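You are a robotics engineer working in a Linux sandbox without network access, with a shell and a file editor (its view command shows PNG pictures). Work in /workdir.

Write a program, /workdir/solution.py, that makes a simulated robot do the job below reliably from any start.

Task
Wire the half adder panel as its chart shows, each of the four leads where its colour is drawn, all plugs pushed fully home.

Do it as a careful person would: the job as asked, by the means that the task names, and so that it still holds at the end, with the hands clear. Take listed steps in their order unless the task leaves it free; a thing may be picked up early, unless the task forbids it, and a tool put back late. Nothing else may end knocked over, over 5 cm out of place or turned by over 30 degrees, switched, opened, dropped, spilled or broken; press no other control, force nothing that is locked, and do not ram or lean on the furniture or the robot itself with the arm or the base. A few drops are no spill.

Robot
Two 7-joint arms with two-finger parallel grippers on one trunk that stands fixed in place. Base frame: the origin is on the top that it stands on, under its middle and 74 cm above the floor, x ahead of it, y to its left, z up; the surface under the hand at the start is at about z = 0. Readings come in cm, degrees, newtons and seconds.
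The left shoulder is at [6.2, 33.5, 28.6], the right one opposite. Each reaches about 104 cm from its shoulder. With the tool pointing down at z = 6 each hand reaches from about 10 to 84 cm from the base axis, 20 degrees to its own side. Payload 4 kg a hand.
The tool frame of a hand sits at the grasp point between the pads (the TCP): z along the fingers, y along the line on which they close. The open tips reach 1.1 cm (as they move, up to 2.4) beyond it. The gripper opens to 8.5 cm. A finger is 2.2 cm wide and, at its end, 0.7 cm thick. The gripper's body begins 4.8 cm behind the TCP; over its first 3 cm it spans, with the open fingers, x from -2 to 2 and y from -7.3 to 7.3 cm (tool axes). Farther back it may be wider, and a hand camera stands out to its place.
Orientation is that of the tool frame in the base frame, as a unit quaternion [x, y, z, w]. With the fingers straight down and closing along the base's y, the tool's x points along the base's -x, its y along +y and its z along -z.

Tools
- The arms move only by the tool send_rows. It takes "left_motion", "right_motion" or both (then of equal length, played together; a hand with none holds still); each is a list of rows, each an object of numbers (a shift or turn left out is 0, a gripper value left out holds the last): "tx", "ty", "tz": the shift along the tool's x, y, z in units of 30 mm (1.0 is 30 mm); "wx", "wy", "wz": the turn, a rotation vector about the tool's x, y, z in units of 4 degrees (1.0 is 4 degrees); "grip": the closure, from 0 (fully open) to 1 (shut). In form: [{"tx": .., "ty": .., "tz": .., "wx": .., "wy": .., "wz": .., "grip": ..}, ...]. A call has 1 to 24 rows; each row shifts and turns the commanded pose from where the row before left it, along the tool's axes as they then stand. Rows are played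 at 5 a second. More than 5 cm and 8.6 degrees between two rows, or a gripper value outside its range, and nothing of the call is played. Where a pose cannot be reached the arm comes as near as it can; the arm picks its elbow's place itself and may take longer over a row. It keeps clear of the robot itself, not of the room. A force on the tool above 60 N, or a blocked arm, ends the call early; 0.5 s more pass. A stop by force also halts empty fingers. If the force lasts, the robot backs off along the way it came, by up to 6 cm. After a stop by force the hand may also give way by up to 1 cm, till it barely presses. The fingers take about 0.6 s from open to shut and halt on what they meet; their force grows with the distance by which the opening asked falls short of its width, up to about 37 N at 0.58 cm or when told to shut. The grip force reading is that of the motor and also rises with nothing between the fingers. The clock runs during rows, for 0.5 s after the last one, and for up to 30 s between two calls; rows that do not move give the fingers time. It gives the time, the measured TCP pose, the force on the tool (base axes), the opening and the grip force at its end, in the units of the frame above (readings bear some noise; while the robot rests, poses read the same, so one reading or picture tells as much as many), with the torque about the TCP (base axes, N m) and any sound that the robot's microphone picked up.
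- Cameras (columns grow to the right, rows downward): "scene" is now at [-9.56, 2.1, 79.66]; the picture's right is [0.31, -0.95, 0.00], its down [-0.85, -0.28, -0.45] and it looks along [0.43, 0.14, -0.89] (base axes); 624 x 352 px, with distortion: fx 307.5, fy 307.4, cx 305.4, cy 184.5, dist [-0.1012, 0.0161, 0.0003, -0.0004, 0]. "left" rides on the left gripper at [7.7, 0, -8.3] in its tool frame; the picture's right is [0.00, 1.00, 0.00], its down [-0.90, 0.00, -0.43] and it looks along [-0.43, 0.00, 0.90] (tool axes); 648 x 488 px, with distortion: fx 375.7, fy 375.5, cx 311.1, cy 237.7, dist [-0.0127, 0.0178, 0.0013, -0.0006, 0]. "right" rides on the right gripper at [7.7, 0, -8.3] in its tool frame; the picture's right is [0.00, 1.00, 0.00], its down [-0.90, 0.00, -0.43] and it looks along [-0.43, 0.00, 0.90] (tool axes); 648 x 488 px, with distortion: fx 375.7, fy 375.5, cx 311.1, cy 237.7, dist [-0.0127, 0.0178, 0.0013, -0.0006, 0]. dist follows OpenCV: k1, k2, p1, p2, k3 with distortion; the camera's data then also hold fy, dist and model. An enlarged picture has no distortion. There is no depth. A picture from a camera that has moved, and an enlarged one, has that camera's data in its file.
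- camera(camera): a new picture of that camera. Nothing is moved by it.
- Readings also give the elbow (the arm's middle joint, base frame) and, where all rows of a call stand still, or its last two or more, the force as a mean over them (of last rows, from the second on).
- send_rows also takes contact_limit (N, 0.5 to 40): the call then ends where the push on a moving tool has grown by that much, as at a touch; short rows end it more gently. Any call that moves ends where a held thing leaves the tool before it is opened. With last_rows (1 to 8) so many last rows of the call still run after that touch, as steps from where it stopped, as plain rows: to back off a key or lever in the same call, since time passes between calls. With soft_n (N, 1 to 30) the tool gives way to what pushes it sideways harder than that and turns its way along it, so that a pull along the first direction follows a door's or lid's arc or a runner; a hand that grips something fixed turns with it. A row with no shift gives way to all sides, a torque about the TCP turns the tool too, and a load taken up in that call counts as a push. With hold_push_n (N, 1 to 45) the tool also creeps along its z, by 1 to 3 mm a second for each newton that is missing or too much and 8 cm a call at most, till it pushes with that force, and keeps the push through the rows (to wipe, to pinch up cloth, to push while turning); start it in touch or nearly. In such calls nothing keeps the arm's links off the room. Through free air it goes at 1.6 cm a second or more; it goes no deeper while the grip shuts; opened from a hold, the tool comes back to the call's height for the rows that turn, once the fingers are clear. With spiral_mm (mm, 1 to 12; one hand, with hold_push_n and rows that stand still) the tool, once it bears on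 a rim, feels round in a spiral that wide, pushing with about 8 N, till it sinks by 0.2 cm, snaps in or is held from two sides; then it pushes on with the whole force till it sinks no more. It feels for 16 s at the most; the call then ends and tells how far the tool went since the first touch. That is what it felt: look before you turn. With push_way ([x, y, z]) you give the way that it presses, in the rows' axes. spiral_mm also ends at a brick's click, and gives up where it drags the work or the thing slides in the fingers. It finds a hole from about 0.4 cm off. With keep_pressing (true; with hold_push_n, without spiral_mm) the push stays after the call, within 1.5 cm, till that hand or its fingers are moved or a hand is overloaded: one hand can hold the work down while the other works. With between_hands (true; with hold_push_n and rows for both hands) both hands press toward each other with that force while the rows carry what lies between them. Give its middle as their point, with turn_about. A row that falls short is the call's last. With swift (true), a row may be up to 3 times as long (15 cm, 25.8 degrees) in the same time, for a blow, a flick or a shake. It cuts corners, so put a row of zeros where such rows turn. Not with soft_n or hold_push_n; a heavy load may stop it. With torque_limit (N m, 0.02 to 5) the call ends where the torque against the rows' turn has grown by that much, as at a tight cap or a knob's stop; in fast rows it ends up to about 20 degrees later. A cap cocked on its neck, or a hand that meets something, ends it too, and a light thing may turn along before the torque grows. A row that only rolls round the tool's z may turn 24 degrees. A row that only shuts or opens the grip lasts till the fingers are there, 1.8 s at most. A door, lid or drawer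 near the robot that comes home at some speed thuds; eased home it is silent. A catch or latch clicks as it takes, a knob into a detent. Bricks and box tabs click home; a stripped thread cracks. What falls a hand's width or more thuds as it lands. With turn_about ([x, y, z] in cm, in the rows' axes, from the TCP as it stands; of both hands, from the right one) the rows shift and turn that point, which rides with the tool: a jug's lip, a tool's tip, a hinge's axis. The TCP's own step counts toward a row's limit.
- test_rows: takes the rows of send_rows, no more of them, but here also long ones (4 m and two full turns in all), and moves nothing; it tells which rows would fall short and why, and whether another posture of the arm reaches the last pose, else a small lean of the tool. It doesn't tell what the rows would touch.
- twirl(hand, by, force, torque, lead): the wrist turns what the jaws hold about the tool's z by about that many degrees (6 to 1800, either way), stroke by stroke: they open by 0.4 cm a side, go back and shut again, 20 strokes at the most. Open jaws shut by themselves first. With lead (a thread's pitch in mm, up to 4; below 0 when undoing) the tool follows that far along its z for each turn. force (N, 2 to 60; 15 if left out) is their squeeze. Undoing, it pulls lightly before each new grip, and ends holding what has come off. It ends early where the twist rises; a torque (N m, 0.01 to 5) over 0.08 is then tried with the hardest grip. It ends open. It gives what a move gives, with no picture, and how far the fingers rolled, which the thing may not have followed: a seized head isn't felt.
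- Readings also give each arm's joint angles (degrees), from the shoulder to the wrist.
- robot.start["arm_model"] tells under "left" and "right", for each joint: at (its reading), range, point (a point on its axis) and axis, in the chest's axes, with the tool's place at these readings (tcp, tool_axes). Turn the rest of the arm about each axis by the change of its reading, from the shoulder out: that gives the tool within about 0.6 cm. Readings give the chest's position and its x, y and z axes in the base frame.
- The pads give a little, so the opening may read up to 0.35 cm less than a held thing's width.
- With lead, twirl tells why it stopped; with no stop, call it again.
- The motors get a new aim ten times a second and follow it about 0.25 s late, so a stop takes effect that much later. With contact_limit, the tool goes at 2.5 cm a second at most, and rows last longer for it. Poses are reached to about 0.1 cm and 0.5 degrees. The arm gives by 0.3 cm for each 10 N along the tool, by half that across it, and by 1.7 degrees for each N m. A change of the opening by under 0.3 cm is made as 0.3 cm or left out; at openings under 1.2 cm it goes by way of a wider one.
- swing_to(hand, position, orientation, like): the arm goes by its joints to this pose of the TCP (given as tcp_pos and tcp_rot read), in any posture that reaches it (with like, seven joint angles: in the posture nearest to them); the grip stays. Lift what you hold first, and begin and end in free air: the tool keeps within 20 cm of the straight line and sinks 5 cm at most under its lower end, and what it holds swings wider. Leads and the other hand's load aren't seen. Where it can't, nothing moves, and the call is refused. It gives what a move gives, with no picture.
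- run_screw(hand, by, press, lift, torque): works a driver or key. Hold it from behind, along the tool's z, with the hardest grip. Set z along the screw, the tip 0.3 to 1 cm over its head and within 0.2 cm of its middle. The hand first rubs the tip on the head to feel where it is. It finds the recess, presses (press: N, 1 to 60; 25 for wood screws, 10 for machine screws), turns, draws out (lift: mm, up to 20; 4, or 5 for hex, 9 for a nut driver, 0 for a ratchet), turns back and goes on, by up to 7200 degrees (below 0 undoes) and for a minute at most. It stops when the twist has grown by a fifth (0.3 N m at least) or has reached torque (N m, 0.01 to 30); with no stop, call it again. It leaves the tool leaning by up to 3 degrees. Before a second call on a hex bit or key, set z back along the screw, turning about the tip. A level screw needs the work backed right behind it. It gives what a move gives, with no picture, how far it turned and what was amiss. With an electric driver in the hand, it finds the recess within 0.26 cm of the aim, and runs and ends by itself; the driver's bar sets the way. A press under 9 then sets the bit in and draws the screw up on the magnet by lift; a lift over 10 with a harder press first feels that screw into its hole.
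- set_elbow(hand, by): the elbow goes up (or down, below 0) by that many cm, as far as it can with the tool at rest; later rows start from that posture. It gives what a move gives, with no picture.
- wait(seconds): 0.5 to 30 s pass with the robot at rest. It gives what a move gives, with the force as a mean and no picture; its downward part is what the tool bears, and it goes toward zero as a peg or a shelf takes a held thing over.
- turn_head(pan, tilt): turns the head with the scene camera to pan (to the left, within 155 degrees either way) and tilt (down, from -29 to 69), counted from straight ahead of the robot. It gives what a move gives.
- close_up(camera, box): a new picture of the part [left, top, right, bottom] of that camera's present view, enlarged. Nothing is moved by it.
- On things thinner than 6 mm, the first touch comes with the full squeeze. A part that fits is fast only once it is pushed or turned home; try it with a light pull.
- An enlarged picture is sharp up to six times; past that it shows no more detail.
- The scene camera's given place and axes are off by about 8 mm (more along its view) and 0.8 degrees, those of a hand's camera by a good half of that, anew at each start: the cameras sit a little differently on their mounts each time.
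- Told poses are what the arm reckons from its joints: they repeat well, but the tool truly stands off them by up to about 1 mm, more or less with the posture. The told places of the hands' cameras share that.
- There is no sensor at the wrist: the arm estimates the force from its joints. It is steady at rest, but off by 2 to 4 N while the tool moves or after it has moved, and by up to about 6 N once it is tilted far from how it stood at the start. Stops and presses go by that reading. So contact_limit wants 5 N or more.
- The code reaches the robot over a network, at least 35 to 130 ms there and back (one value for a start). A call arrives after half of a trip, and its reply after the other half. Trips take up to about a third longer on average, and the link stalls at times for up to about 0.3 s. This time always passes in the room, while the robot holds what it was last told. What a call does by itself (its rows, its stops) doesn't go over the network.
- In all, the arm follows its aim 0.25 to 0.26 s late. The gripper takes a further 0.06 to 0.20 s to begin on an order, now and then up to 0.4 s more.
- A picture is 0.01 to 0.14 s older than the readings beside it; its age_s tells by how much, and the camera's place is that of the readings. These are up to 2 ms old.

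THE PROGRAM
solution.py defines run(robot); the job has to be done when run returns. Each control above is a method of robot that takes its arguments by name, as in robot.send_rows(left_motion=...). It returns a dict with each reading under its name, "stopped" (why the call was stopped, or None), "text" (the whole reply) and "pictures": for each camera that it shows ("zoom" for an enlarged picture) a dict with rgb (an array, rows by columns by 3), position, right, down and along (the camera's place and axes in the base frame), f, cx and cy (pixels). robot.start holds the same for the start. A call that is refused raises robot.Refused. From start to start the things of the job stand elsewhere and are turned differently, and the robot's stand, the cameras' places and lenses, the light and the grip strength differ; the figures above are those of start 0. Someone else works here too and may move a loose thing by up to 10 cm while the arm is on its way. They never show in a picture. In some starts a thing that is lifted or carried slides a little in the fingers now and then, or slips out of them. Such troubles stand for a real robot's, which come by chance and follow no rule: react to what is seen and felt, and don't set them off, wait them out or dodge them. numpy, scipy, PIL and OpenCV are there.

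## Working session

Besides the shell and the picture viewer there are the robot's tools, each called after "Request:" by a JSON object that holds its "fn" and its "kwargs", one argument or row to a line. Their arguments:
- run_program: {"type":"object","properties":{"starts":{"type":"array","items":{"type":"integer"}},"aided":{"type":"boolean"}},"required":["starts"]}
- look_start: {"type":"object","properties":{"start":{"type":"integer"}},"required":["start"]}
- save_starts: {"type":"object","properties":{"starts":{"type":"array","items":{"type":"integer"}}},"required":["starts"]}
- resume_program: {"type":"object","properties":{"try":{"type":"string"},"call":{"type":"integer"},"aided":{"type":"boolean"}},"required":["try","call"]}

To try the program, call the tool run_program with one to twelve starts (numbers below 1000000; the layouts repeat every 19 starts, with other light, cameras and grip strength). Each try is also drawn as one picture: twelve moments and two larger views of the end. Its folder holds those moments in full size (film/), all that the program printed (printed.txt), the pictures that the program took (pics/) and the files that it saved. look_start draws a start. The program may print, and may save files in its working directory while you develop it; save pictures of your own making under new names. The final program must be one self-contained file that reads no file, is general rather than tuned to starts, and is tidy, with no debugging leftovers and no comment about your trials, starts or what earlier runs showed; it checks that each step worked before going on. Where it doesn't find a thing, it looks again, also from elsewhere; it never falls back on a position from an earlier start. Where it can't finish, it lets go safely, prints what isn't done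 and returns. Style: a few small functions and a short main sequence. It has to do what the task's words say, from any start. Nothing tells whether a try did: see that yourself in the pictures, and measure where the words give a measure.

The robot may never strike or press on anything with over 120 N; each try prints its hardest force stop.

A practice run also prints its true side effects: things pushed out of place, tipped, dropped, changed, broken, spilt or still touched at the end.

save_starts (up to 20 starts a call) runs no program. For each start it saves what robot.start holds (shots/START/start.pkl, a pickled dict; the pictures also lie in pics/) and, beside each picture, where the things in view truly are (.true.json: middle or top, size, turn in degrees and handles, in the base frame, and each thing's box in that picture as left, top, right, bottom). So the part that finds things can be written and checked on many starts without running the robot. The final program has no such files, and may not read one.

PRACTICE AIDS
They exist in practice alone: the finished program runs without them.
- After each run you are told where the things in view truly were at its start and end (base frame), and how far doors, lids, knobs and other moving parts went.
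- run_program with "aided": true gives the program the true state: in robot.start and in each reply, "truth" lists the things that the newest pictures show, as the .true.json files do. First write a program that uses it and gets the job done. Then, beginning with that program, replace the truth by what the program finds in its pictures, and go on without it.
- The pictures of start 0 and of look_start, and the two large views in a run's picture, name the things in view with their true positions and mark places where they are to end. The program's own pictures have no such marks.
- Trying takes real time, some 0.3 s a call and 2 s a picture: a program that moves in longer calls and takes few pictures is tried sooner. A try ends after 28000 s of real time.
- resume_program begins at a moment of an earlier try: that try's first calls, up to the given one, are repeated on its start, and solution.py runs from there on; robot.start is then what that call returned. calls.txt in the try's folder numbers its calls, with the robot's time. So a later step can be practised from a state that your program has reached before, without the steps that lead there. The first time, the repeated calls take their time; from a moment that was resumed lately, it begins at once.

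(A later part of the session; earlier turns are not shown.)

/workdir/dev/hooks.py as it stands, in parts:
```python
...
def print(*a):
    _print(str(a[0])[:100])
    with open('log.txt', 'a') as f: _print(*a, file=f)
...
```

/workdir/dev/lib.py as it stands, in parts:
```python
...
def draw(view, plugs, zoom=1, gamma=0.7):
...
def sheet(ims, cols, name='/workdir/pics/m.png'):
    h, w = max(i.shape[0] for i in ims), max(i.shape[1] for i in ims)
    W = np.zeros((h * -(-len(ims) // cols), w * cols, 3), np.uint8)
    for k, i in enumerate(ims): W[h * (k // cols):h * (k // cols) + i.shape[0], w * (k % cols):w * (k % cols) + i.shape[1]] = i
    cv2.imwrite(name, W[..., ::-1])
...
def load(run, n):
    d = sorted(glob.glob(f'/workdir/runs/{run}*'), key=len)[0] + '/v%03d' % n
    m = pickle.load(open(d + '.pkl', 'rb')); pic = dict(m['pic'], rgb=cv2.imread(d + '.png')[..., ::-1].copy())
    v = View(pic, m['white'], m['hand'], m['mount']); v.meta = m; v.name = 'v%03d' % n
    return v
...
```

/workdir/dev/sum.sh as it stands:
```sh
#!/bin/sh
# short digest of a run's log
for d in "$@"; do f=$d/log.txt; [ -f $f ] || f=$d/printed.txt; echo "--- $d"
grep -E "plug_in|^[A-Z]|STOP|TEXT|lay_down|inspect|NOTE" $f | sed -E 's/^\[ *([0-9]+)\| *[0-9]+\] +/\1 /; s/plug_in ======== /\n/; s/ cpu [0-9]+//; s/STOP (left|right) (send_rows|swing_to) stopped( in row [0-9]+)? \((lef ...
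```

View /workdir/pics/m.png

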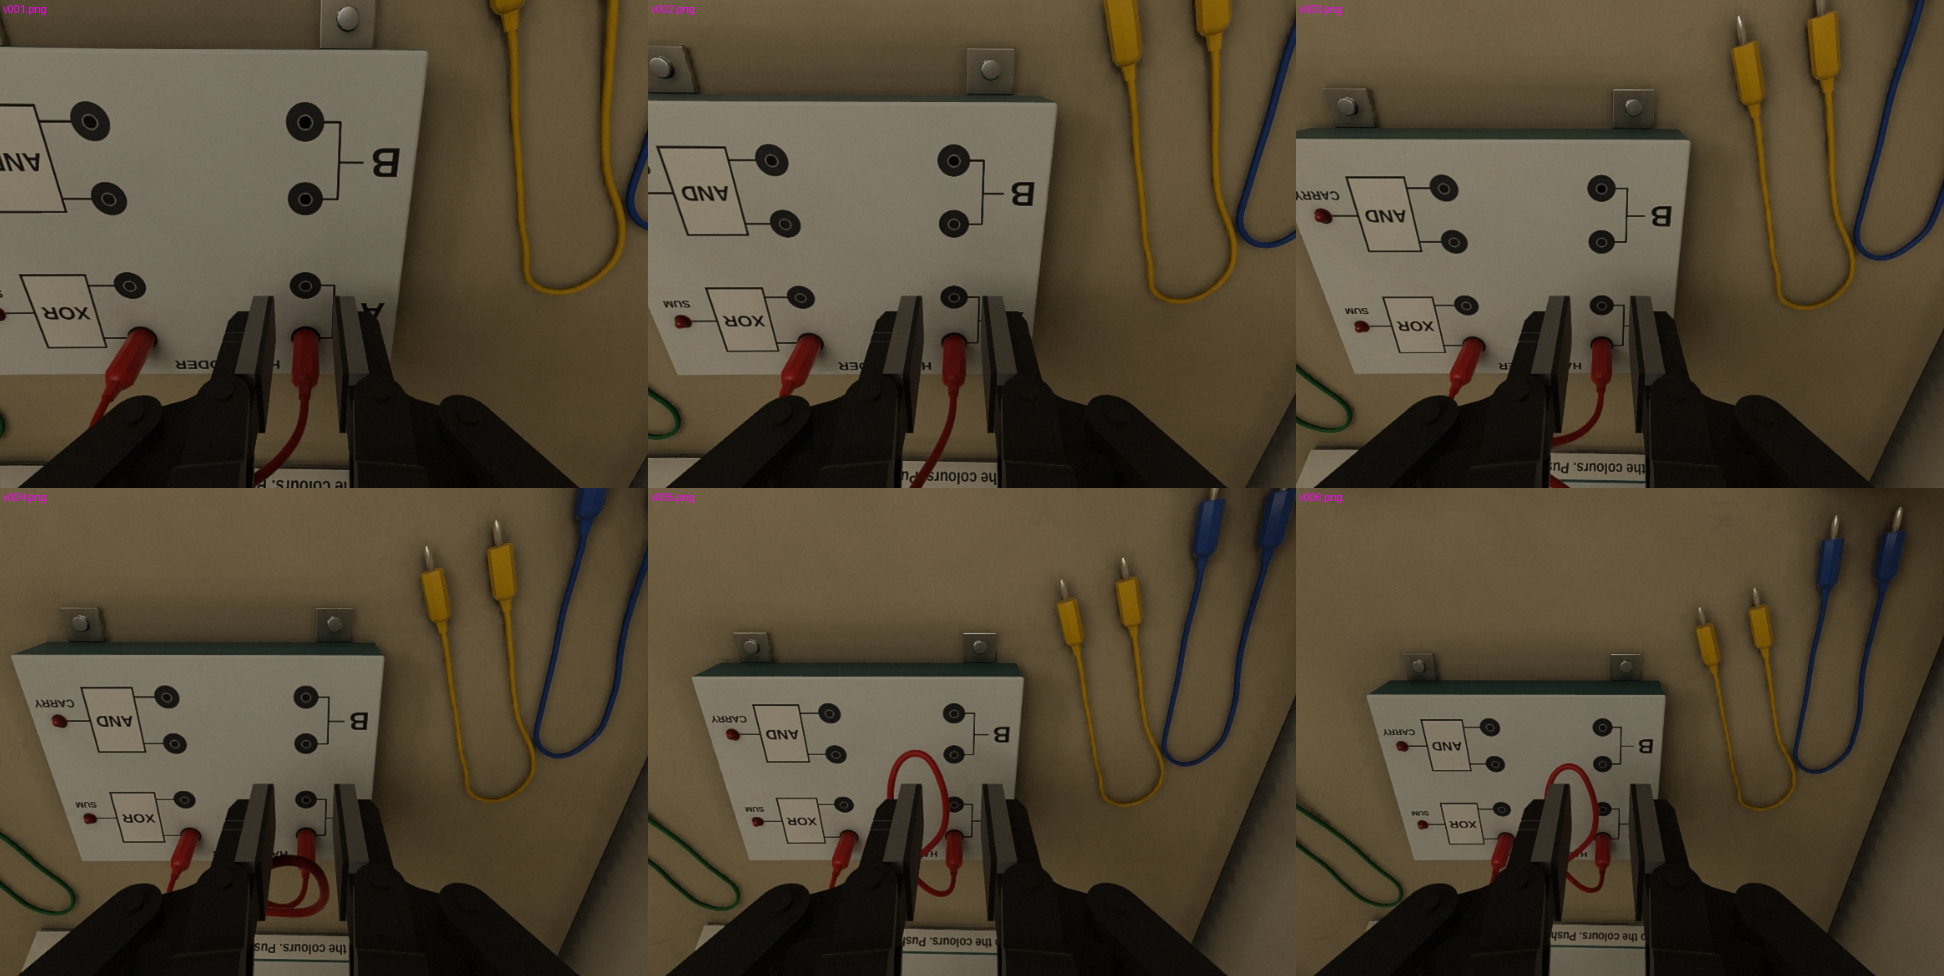

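```bash
cd /workdir; grep -c "heard: pop" runs/034*/log.txt; dev/sum.sh runs/034_start21; grep -n -B22 -A3 "heard: pop" runs/034_start21/log.txt | grep -v " fit " | cut -c1-210 | head -90
```

```text
runs/034_start17/log.txt:1
runs/034_start21/log.txt:3
runs/034_start23/log.txt:0
runs/034_start26/log.txt:0
runs/034_start32/log.txt:1
runs/034_start37/log.txt:0
runs/034_start38/log.txt:0
runs/034_start39/log.txt:0
runs/034_start41/log.txt:0
runs/034_start43/log.txt:0
runs/034_start46/log.txt:1
runs/034_start47/log.txt:2
--- runs/034_start21

red 4|178 snap|193 rise 0.02 (0.0)|
red 0|288 snap|305 rise 0.01 (0.0)|
yellow 1|445 rise 0.40 (0.4)|453 snap|472 rise 0.05 (0.0)|
blue 5|589 pop|595 sweep|638 rise 0.26 (0.2)|651 snap|658 rise 0.22 (0.2)|661 draw_out|663 pop|677 sweep|691 STOP touch|709 snap|720 rise -0.00 (0.0)|
blue 2|790 ref|790 ref|840 rise 0.42 (0.5)|866 rise 0.46 (0.5)|869 draw_out|874 ref|874 ref|874 ref|921 STOP touch|952 snap|964 rise 0.18 (0.2)|989 rise 0.05 (0.0)|
yellow 6|1053 ref|1072 sweep|1105 snap|1121 rise 0.03 (0.0)|
green 7|1226 STOP touch|1245 snap|1260 rise 0.01 (0.0)|
green 3|1335 ref|1335 ref|1337 ref|1341 ref|1341 ref|1341 ref|1346 ref|1346 ref|1380 snap|1391 rise 0.01 (0.0)|1398 inspect|1407 undone [0] true [nan 0.  0.  0.  0.1 0.  0.  0. ]|
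red 0|1407 take_seated 0|A upper: the fingers did not close on a plug in the socket|
red 0|1560 lay_down |1576 pop|1593 thud|1648 ref|1648 ref|1648 ref|1652 ref|1652 ref|1652 ref|1654 ref|1672 sweep|1704 snap|1717 rise 0.01 (0.0)|1724 inspect|1743 undone [4, 1] true [0.  nan 0.  0.  0.1 0.  0.  0. ]|
red 4|1743 take_seated 4|1775 rise 0.00 (0.0)|
yellow 1|1782 take_seated 1|A lower: the fingers did not close on a plug in the socket|
yellow 1|1877 sweep|1891 STOP touch|1908 snap|1920 rise 0.04 (0.0)|1927 inspect|1936 undone [] true [0. 0. 0. 0. 0. 0. 0. 0.]|All eight plugs are home.|
96-[  472| 752] NOTE rise 0.05 (0.0) v067
97-[  472| 753]   tail 0.04
98-[  472| 753]  release c=[34.89 32.37  3.99] yaw=107.8 tilt=0.7 F [-1.   2.7 -1.6]
99-[  479| 766]  withdrawn F [-0.6  2.4 -0.2]
100-[  479| 766] plug_in ======== blue 5 cpu 66
101-[  485| 780]  travel right n 821 i 24 q [56. 25. -2. 70. -0. 84. 48.] tcp [32.5  8.9 32.9]
102-[  497| 797]  travel right n 915 i 21 q [48. 10.  2. 91. -2. 78. 44.] tcp [32.5 -4.1 32.9]
103-[  509| 812]  travel right n 455 i 5 q [67. 16. -3. 92. -8. 53. 25.] tcp [20.5 16.8 30.8]
104-[  522| 830]  travel right n 154 i 5 q [75. 36.  1. 59. -7. 64. 17.] tcp [20.4 32.7 30.7]
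105-[  529| 839]  find v077 blue ['c=[26.89 51.76  0.6 ] yaw=-123.5 tilt=90.4', 'c=[24.61 48.5   0.6 ] yaw=-119.8 tilt=90.5']  TRUE [27.1, 51.5, 0.6] -123.0 90; [24.9, 48.2, 0.6] -123.0 90
106-[  533| 843]  travel right n 95 i 23 q [64. 51. -1. 30. -8. 80. 25.] tcp [33.3 35.7 31.4]
109-[  540| 854]  plan_pick -> ('left', 'c=[24.85 48.32  0.61] yaw=-123.5 tilt=90.0')
110-[  549| 860]  travel right n 574 i 5 q [-25. -13.   0.  68. -21.  74.  51.] tcp [ 46.  -39.6  70. ]
111-[  552| 863]  travel left n 49 i 0 q [  18.   37.   19.  114.   13.   69. -155.] tcp [28.1 41.4 13.5]
114-[  568| 879]  grip 1.25 29.3 F [1.3 0.4 3.6] tcp [26.38 47.13  2.51]
115-[  573| 891]  plan_pick -> ('left', 'c=[27.05 51.66  0.61] yaw=-123.6 tilt=90.0')
116-[  585| 918]  travel left n 123 i 17 q [ 53.  36.  -0. 116.  37.  68.  24.] tcp [34.4 23.6 13.7]
117-[  586| 925]  held v086 c=[34.8  25.46 11.92] yaw=-166.1 tilt=1.9 pitch 1.7 d [ 0.    0.   -0.01]  TRUE [34.8, 25.4, 11.9] -13.0 2
118:[  589| 930]   TEXT heard: pop pop
119-[  592| 940]  sight_socket -> [34.69 23.88  3.38]
120-[  595| 949]  held v089 c=[34.7  23.95  6.29] yaw=10.3 tilt=0.3 pitch -0.3 d [-0.    0.02 -0.02]  TRUE [34.7, 23.9, 6.3] -14.0 0
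121-[  595| 949] sweep NOTE
122-[  611| 995]  held v090 c=[34.67 23.84  6.21] yaw=40.7 tilt=0.3 pitch -0.2 d [-0.    0.05  0.06]  TRUE [34.8, 23.8, 6.2] -14.0 0
123-[  618|1016]  held v091 c=[34.68 23.89  5.47] yaw=42.0 tilt=0.2 pitch -0.1 d [ 0.   -0.06 -0.07]  TRUE [34.7, 23.8, 5.5] -14.0 0
124-[  620|1020]  entered True [-0.    0.   -0.42] F [-3.1 -1.6  5.3]
125-[  625|1037]  press 17 F [-6.3  0.1 16.9] tcp [34.27 22.05  6.53]
126-[  631|1054]  press 26 F [-3.9 -0.7 26.4] tcp [34.25 22.02  6.45]
127-[  636|1067]  eased n 4 F [0.7 2.  3.1] tcp [34.23 22.1   6.51]
128-[  638|1076] NOTE rise 0.26 (0.2) v092
129-[  638|1076]   tail 0.27
130-[  640|1084]  grip 1.25 28.8 F [0.  1.2 2.6] tcp [34.21 21.98  6.69]
131-[  646|1103]  press 20 F [-1.9 -3.4 21.2] tcp [34.21 21.93  6.53]
132-[  651|1122]   TEXT heard: snap snap
133-[  651|1122]  press 31 F [ 0.8  0.4 30.2] tcp [34.23 22.07  5.88]
134-[  656|1138]  eased n 4 F [0.2 0.8 2.5] tcp [34.26 22.12  5.91]
135-[  658|1147] NOTE rise 0.22 (0.2) v093
136-[  658|1148]   tail 0.23
137-[  661|1155]  grip 1.25 28.6 F [0.7 2.2 1.5] tcp [34.16 21.97  6.57]
138-[  661|1155] draw_out NOTE
139:[  663|1160]   TEXT heard: pop pop
140-[  667|1168]  travel left n 124 i 17 q [ 54.  34.  -1. 116.  36.  68.  24.] tcp [34.1 22.  14.4]
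141-[  668|1171]  held v094 c=[34.62 23.91 12.56] yaw=5.1 tilt=1.0 pitch -1.0 d [ 0.03  0.03 -0.07]  TRUE [34.7, 23.9, 12.6] -17.0 1
142-[  674|1181]  sight_socket -> [34.67 23.87  3.41]
--
332-[ 1438|2582]  find v188 red ['c=[36.88 14.41  4.27] yaw=155.0 tilt=49.8']  TRUE [35.6, 30.0, 4.1] 169.0 90; [37.9, 23.8, 4.6] -60.0 0
333-[ 1444|2587]  travel left n 1003 i 33 q [25. 13. -1. 82. -1. 85. 49.] tcp [42.7 14.4 36.2]
335-[ 1454|2597]  travel left n 738 i 30 q [54. 19.  1. 80. -1. 80. 37.] tcp [32.5 -3.7 32.9]
336-[ 1467|2610]  travel left n 661 i 33 q [ 12.  -6.   4. 108.  -1.  77.  67.] tcp [32.4 28.4 32.9]
337-[ 1473|2617]  find v197 red ['c=[35.51 30.35  4.51] yaw=162.9 tilt=73.3']  TRUE [35.6, 30.0, 4.1] 169.0 90; [37.9, 23.8, 4.6] -60.0 0
338-[ 1478|2622]  travel left n 734 i 15 q [  6. -11.   1. 106.  -1.  85.  70.] tcp [29.4 30.2 36.3]
341-[ 1493|2638]  travel left n 368 i 30 q [-25.  -2.   0. 105.  -2.  78. 115.] tcp [32.4 44.4 32.8]
342-[ 1511|2659]  travel left n 255 i 1 q [-55. -31. -18. 123.  -2.  77. -36.] tcp [18.9 41.4 32.3]
343-[ 1518|2665]  find v206 red ['c=[35.18 29.56  4.49] yaw=-179.2 tilt=111.7']  TRUE [35.6, 30.0, 4.1] 169.0 90; [37.9, 23.8, 4.6] -60.0 0
344-[ 1524|2671]  travel left n 742 i 0 q [-21. -12. -25. 105.  -3.  85. -78.] tcp [29.1 28.9 36.2]
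347-[ 1531|2684]  plan_pick -> None
348-[ 1531|2687]  plan_rescue -> ('left', 'c=[35.5  29.89  4.03] yaw=168.7 tilt=100.5')
349-[ 1542|2692]  travel left n 842 i 37 q [  8.  14.   0. 118.  -6.  49. -82.] tcp [38.8 25.8 17.6]
352-[ 1556|2712]  grip 1.33 28.7 F [-0.2 -1.2  1.8] tcp [35.59 29.94  6.16]
353-[ 1560|2723] lay_down 
354:[ 1576|2763]   TEXT heard: pop pop
355-[ 1576|2763]  travel left n 239 i 1 q [ 49.  30.  -1. 102.  12.  60.  32.] tcp [34.5  6.8 13.8]
356-[ 1581|2772]  release c=[34.42  7.26  0.73] yaw=0.1 tilt=90.2 F [ 0.3 -0.1  2.6]
357-[ 1589|2785]  withdrawn F [-0.5 -0.3 -1.4]
```

```bash
cd /workdir; python - <<'E'
exec(open('dev/lib.py').read())
ims=[draw(load('034_start21',n),[]) for n in (77,86,87,88,89,92)]
sheet(ims,3)
for n in (86,87,88,89,92):
    v=load('034_start21',n); print(n,[(t['name'],t['centre'],t.get('tilt')) for t in v.meta['truth'] if 'plug' in t['name']])
E
grep -n -B12 -A3 "heard: pop" runs/034_start{32,46,47}/log.txt | grep -E "pop|draw_out|travel|hoist" | cut -c1-150
```

```text
86 [('red banana plug', [37.8, 31.7, 4.8], 16), ('red banana plug', [37.7, 23.6, 4.6], 8), ('yellow banana plug', [34.7, 32.2, 4.5], 1), ('yellow banana plug', [17.7, 35.6, 0.6], 89), ('blue banana plug', [28.4, 46.5, 0.7], 87), ('blue banana plug', [34.8, 25.4, 11.9], 2), ('green banana plug', [23.6, 4.2, 0.6], 90), ('green banana plug', [23.1, -0.4, 0.6], 90)]
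87 [('red banana plug', [37.1, 29.2, 4.0], 90), ('red banana plug', [37.9, 23.8, 4.6], 1), ('yellow banana plug', [34.7, 32.2, 4.5], 1), ('yellow banana plug', [17.7, 35.5, 0.7], 90), ('blue banana plug', [28.6, 45.1, 0.8], 82), ('blue banana plug', [34.7, 23.9, 12.5], 0), ('green banana plug', [23.6, 4.2, 0.6], 90), ('green banana plug', [23.1, -0.4, 0.6], 90)]
88 [('red banana plug', [37.1, 29.3, 4.0], 90), ('red banana plug', [37.9, 23.8, 4.6], 1), ('yellow banana plug', [34.7, 32.2, 4.5], 1), ('yellow banana plug', [17.7, 35.5, 0.7], 90), ('blue banana plug', [28.7, 45.2, 0.8], 79), ('blue banana plug', [34.7, 23.9, 8.1], 0), ('green banana plug', [23.6, 4.2, 0.6], 90), ('green banana plug', [23.1, -0.4, 0.6], 90)]
89 [('red banana plug', [37.4, 30.1, 4.1], 90), ('red banana plug', [37.9, 23.8, 4.6], 1), ('yellow banana plug', [34.7, 32.2, 4.5], 1), ('yellow banana plug', [17.7, 35.5, 0.7], 90), ('blue banana plug', [28.7, 45.2, 0.8], 78), ('blue banana plug', [34.7, 23.9, 6.3], 0), ('green banana plug', [23.6, 4.2, 0.6], 90), ('green banana plug', [23.1, -0.4, 0.6], 90)]
92 [('red banana plug', [35.4, 30.0, 4.1], 89), ('red banana plug', [37.9, 23.8, 4.6], 1), ('yellow banana plug', [34.7, 32.2, 4.5], 1), ('yellow banana plug', [17.4, 36.7, 0.6], 90), ('blue banana plug', [28.7, 45.2, 0.8], 78), ('blue banana plug', [34.7, 23.8, 4.7], 1), ('green banana plug', [23.6, 4.2, 0.6], 90), ('green banana plug', [23.1, -0.4, 0.6], 90)]
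runs/034_start32/log.txt-173-[  789|1234] draw_out NOTE
runs/034_start32/log.txt:174:[  791|1238]   TEXT heard: pop pop
runs/034_start32/log.txt-175-[  796|1249]  travel left n 190 i 18 q [59. 44. -1. 98. 23. 84. 18.] tcp [30.3 15.2 14.2]
runs/034_start46/log.txt-116-[  540| 961] draw_out NOTE
runs/034_start46/log.txt:117:[  542| 966]   TEXT heard: pop pop
runs/034_start46/log.txt-119-[  557|1000]  travel right n 64 i 18 q [ 85.  38.  45. 134.  61. -60. 144.] tcp [24.7 15.1 14.3]
runs/034_start47/log.txt-41-[  196| 283]  travel right n 907 i 21 q [45.  9.  1. 93. -1. 78. 46.] tcp [32.6 -6.2 32.8]
runs/034_start47/log.txt-43-[  207| 300]  travel right n 902 i 19 q [ 44.  -1.   2. 104.  -7.  67.  35.] tcp [29.6 -6.7 33. ]
runs/034_start47/log.txt-48-[  227| 327]  travel right n 498 i 12 q [ 79.  37.   1. 109.  68.  48.  47.] tcp [36.   8.9 14.4]
runs/034_start47/log.txt-50-[  233| 332] draw_out NOTE
runs/034_start47/log.txt:51:[  235| 334]   TEXT heard: pop pop
runs/034_start47/log.txt-52-[  238| 338] hoist NOTE
runs/034_start47/log.txt-53-[  245| 351]  travel right n 1219 i 9 q [71. 18. -1. 96. 39. 90. 54.] tcp [34.6 -9.  33.6]
runs/034_start47/log.txt-54-[  253| 363]  hoisted ['c=[34.56 -7.85  0.6 ] yaw=0.0 tilt=90.0']
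runs/034_start47/log.txt-230-[ 1038|1639] draw_out NOTE
runs/034_start47/log.txt:231:[ 1039|1643]   TEXT heard: pop pop
runs/034_start47/log.txt-232-[ 1046|1660]  travel right n 307 i 14 q [ 82.  27.  -0. 132. 105.  35.  29.] tcp [28.7  7.9 14.4]
```

View /workdir/pics/m.png

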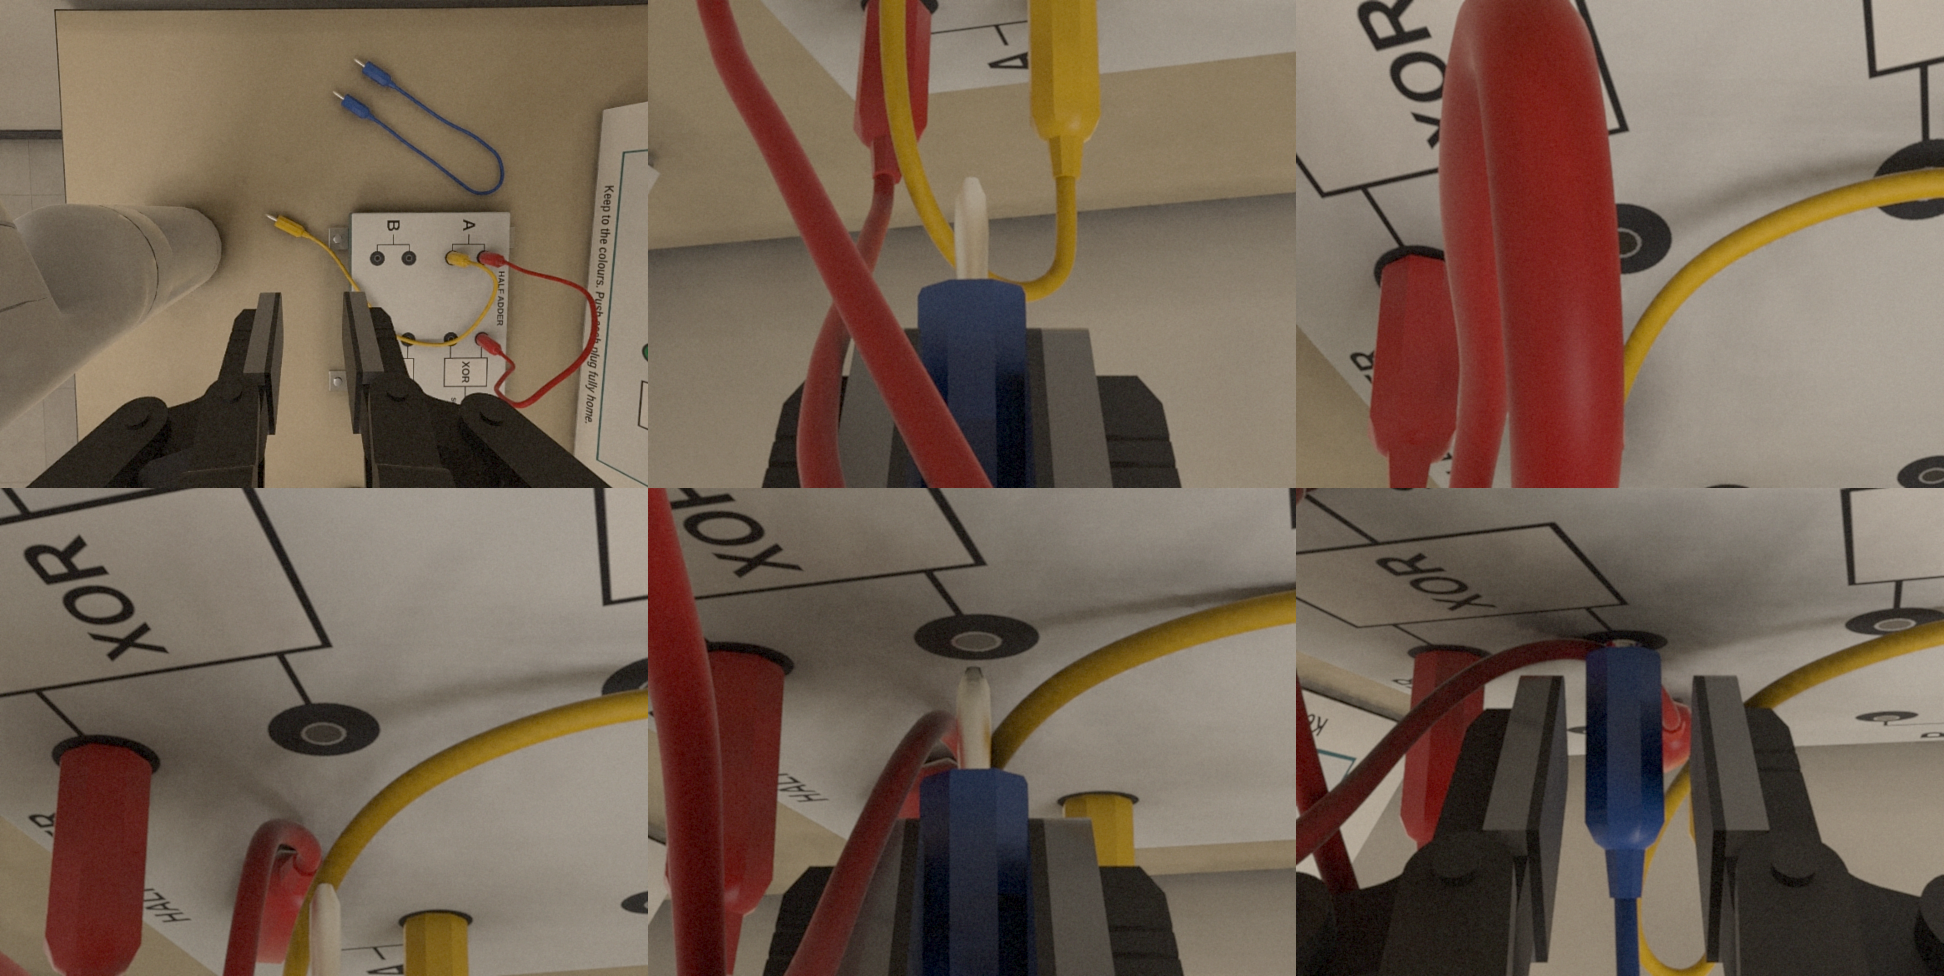

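```bash
cd /workdir; python - <<'E'
import pickle,glob,numpy as np
m=pickle.load(open('runs/034_start21/v085.pkl','rb'))
for t in m['truth']:
    if 'red' in t['name']: print(t)
R=[]
for d in sorted(glob.glob('runs/034_start*')):
    fs=sorted(glob.glob(d+'/v*.pkl'))
    seen=set()
    for f in fs:
        m=pickle.load(open(f,'rb'))
        if m['hand'][2,3]<25 or not m['truth']: continue
        for c,(a,b) in dict(red=(0,4),yellow=(1,6),blue=(2,5),green=(3,7)).items():
            key=(c,len(m['seated']))
            if a in m['seated'] and b in m['seated'] and key not in seen:
                for t in m['truth']:
                    if t['name']==c+' patch lead':
                        seen.add(key); R.append((c,len(m['seated']),np.array(t['centre'])-m['panel'][:3,3]*[1,1,0],t.get('size')))
for c in ('red','yellow','blue'):
    X=np.array([np.r_[r[2],r[3]] for r in R if r[0]==c and r[1]<8]); print(c,len(X)); 
    if len(X): print(np.percentile(X,[0,10,50,75,90,100],axis=0).round(1))
E
```

```text
{'name': 'red patch lead', 'centre': [36.6, 27.4, 14.3], 'corners': [[33.0, 24.8, 17.6], [38.0, 23.5, 9.3], [39.9, 31.4, 13.8], [37.9, 32.3, 7.8]], 'top_z': 19.9}
{'name': 'red banana plug', 'centre': [37.9, 32.3, 4.7], 'size': [1.2, 1.2, 5.0], 'yaw': -157.0, 'tilt': 1, 'foot_top_z': [2.2, 7.2]}
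{'name': 'red banana plug', 'centre': [37.9, 23.8, 4.6], 'size': [1.2, 1.2, 5.0], 'yaw': -74.0, 'tilt': 0, 'foot_top_z': [2.1, 7.1]}
red 72Traceback (most recent call last):
  File "<stdin>", line 20, in <module>
    return _quantile_unchecked(
        a, q, axis, out, overwrite_input, method, keepdims, weights)
    return _ureduce(a,
                    func=_quantile_ureduce_func,
    ...<5 lines>...
                    overwrite_input=overwrite_input,
                    method=method)
    r = func(a, **kwargs)
    result = _quantile(arr,
                       quantiles=q,
    ...<2 lines>...
                       out=out,
                       weights=wgt)
    arr.partition(
    ~~~~~~~~~~~~~^
        np.unique(np.concatenate(([0, -1],
        ^^^^^^^^^^^^^^^^^^^^^^^^^^^^^^^^^^
    ...<2 lines>...
                                  ))),
                                  ^^^^
        axis=0)
        ^^^^^^^
TypeError: '<' not supported between instances of 'NoneType' and 'NoneType'
```

```bash
cd /workdir; python - <<'E'
import pickle,glob,numpy as np
np.set_printoptions(precision=1,suppress=True,linewidth=200)
R=[]
for d in sorted(glob.glob('runs/034_start*')):
    fs=sorted(glob.glob(d+'/v*.pkl'))
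    seen=set()
    for f in fs:
        m=pickle.load(open(f,'rb'))
        if m['hand'][2,3]<25 or not m['truth']: continue
        for c,(a,b) in dict(red=(0,4),yellow=(1,6),blue=(2,5),green=(3,7)).items():
            key=(c,len(m['seated']))
            n=(a in m['seated'])+(b in m['seated'])
            if n and key not in seen:
                for t in m['truth']:
                    if t['name']==c+' patch lead':
                        seen.add(key); R.append((c,len(m['seated']),n,np.array(t['centre'])-m['panel'][:3,3]*[1,1,0],t['top_z']))
for n in (2,1):
  for c in ('red','yellow','blue','green'):
    X=np.array([np.r_[r[3],r[4]] for r in R if r[0]==c and r[1]<8 and r[2]==n]); print(n,c,len(X)); 
    if len(X): print(np.percentile(X,[0,10,50,75,90,100],axis=0).T)
E
```

```text
2 red 72
[[ -0.9   1.5   4.4   7.1   8.1   8.8]
 [-21.4  -8.9   1.8   3.8   4.    5. ]
 [  4.    4.8   6.3   7.2  10.6  33.4]
 [  5.1   9.    9.5  10.8  14.   41.3]]
2 yellow 24
[[-4.1 -2.  -1.7 -0.7 -0.3 -0.1]
 [-4.4  1.3  3.6  4.3  4.6  4.7]
 [ 6.3  6.3  7.   7.4 11.5 13.4]
 [ 9.3  9.3  9.5 10.2 15.9 19. ]]
2 blue 36
[[-5.9 -2.4  1.6  3.7  5.3  5.7]
 [-0.3 -0.1  3.1  3.8  4.8  5.2]
 [ 5.7  6.1  7.8  9.  11.3 12. ]
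 [ 9.2  9.4  9.9 10.7 13.5 16.5]]
2 green 1
[[-0.8 -0.8 -0.8 -0.8 -0.8 -0.8]
 [-0.7 -0.7 -0.7 -0.7 -0.7 -0.7]
 [ 8.4  8.4  8.4  8.4  8.4  8.4]
 [ 9.8  9.8  9.8  9.8  9.8  9.8]]
1 red 12
[[ -3.7  -0.4   4.3   9.4  10.5  11.8]
 [-11.9 -11.7 -10.4  -7.5  -4.8  -3.3]
 [  2.9   3.3   3.5   4.8   5.3   9.2]
 [  9.    9.    9.3   9.6  10.4  14.7]]
1 yellow 36
[[-6.6 -3.7 -0.1  1.4  3.5  7.8]
 [-0.1  4.1  8.5  9.6 10.1 10.9]
 [ 3.   3.3  4.   4.9  5.9  6.3]
 [ 8.9  9.1  9.3  9.4  9.9 10.1]]
1 blue 12
[[-6.5 -4.6  0.8  3.2  4.7  5.6]
 [ 1.5  2.9  5.4  5.8  6.9  7.2]
 [ 3.9  4.3  5.8  6.3  6.5  8. ]
 [ 9.1  9.2  9.5  9.7 10.2 12.6]]
1 green 12
[[ -7.9  -3.4   0.3   1.3   2.    2.4]
 [-13.6 -12.4 -11.3  -9.8  -7.9   6.4]
 [  3.2   3.3   4.7   5.6   5.8   6.5]
 [  9.    9.1   9.4   9.6  10.5  10.6]]
```

```bash
cd /workdir; cat dev/ed.py dev/k27.py dev/k33.py | head -90
```

```text
def sub(f, a, b):
    s = open(f).read(); assert s.count(a) == 1, (f, a, s.count(a)); open(f, 'w').write(s.replace(a, b))
def between(f, a, b, new):
    s = open(f).read(); i, j = s.index(a), s.index(b); assert i < j; open(f, 'w').write(s[:i] + new + s[j:])
H, V, A, T = ['/workdir/src/' + n for n in ('0_head.py', '1_vision.py', '2_arms.py', '3_task.py')]
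D = '/workdir/dev/hooks.py'
import sys,re,types; sys.path.insert(0,'dev')
from lib import *
def setup(n):
    start=pickle.load(open(f'shots/{n}/start.pkl','rb')); readings=dict(start); room=Room()
    fake=types.SimpleNamespace(start=start)
    arms=[Arm(fake,s,readings,room) for s in ('left','right')]
    arms[0].other,arms[1].other=arms[1],arms[0]
    room.panel=find_panel(View(start['pictures']['scene']))
    return arms,room,start
if __name__=='__main__':
  for n in sys.argv[1:]:
    arms,room,start=setup(n)
    print(n,room.panel[:3,3])
    for a in arms:
        print(a.side,a.q,a.tcp[:3,3],'room',a.clearance(a.q[None],room.rods())[1],'other',a.clearance(a.q[None],a.other.rods())[1])
        spot = [46, min(1.2 * a.shoulder[1], room.panel[1, 3] + 16), 70]
        goals,costs,idx=a.stances([[pose(spot, turn(EY, 125) @ turn(UP, roll))] for roll in range(0, 360, 30)])
        print(len(goals), np.sort(a.leeway(goals,(np.zeros(3),np.inf)))[::-1][:5] if len(goals) else '')
        try: print(a.route(goals,10*costs))
        except Setback as e: print(e)
import sys; sys.path.insert(0,'dev')
from k27 import *
cases=pickle.load(open('dev/routes.pkl','rb'))
S={}
res=[]
sel=[int(x) for x in sys.argv[1].split(',')] if len(sys.argv)>1 else range(len(cases))
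for k in sel:
    n,panel,chart,qb,s,goals,costs=cases[k]
    if n not in S: S[n]=setup(n)
    arms,room,start=S[n]; a,b=arms; room.chart=chart
    a.readings['left_joint angles']=s; a.readings['right_joint angles']=qb
    P,T,_=a.forward(np.array(s)); a.readings['left_tcp_pos']=P[7]; a.readings['left_tcp_rot']=Rotation.from_matrix(T).as_quat()
    t=time.time()
    try:
        w,i=a.route(goals,costs); ch=np.vstack([s,w]); r=(len(w),round(effort(ch[:-1],ch[1:]).sum()),round(a.forward(w)[0][:,3,0].min()))
    except Setback: r=None
    res.append((k,n,r,round(time.time()-t,1)))
    print(res[-1],end=' ',flush=True)
print(); print('fails',sum(r[2] is None for r in res),'of',len(res),'time',sum(r[3] for r in res))
```

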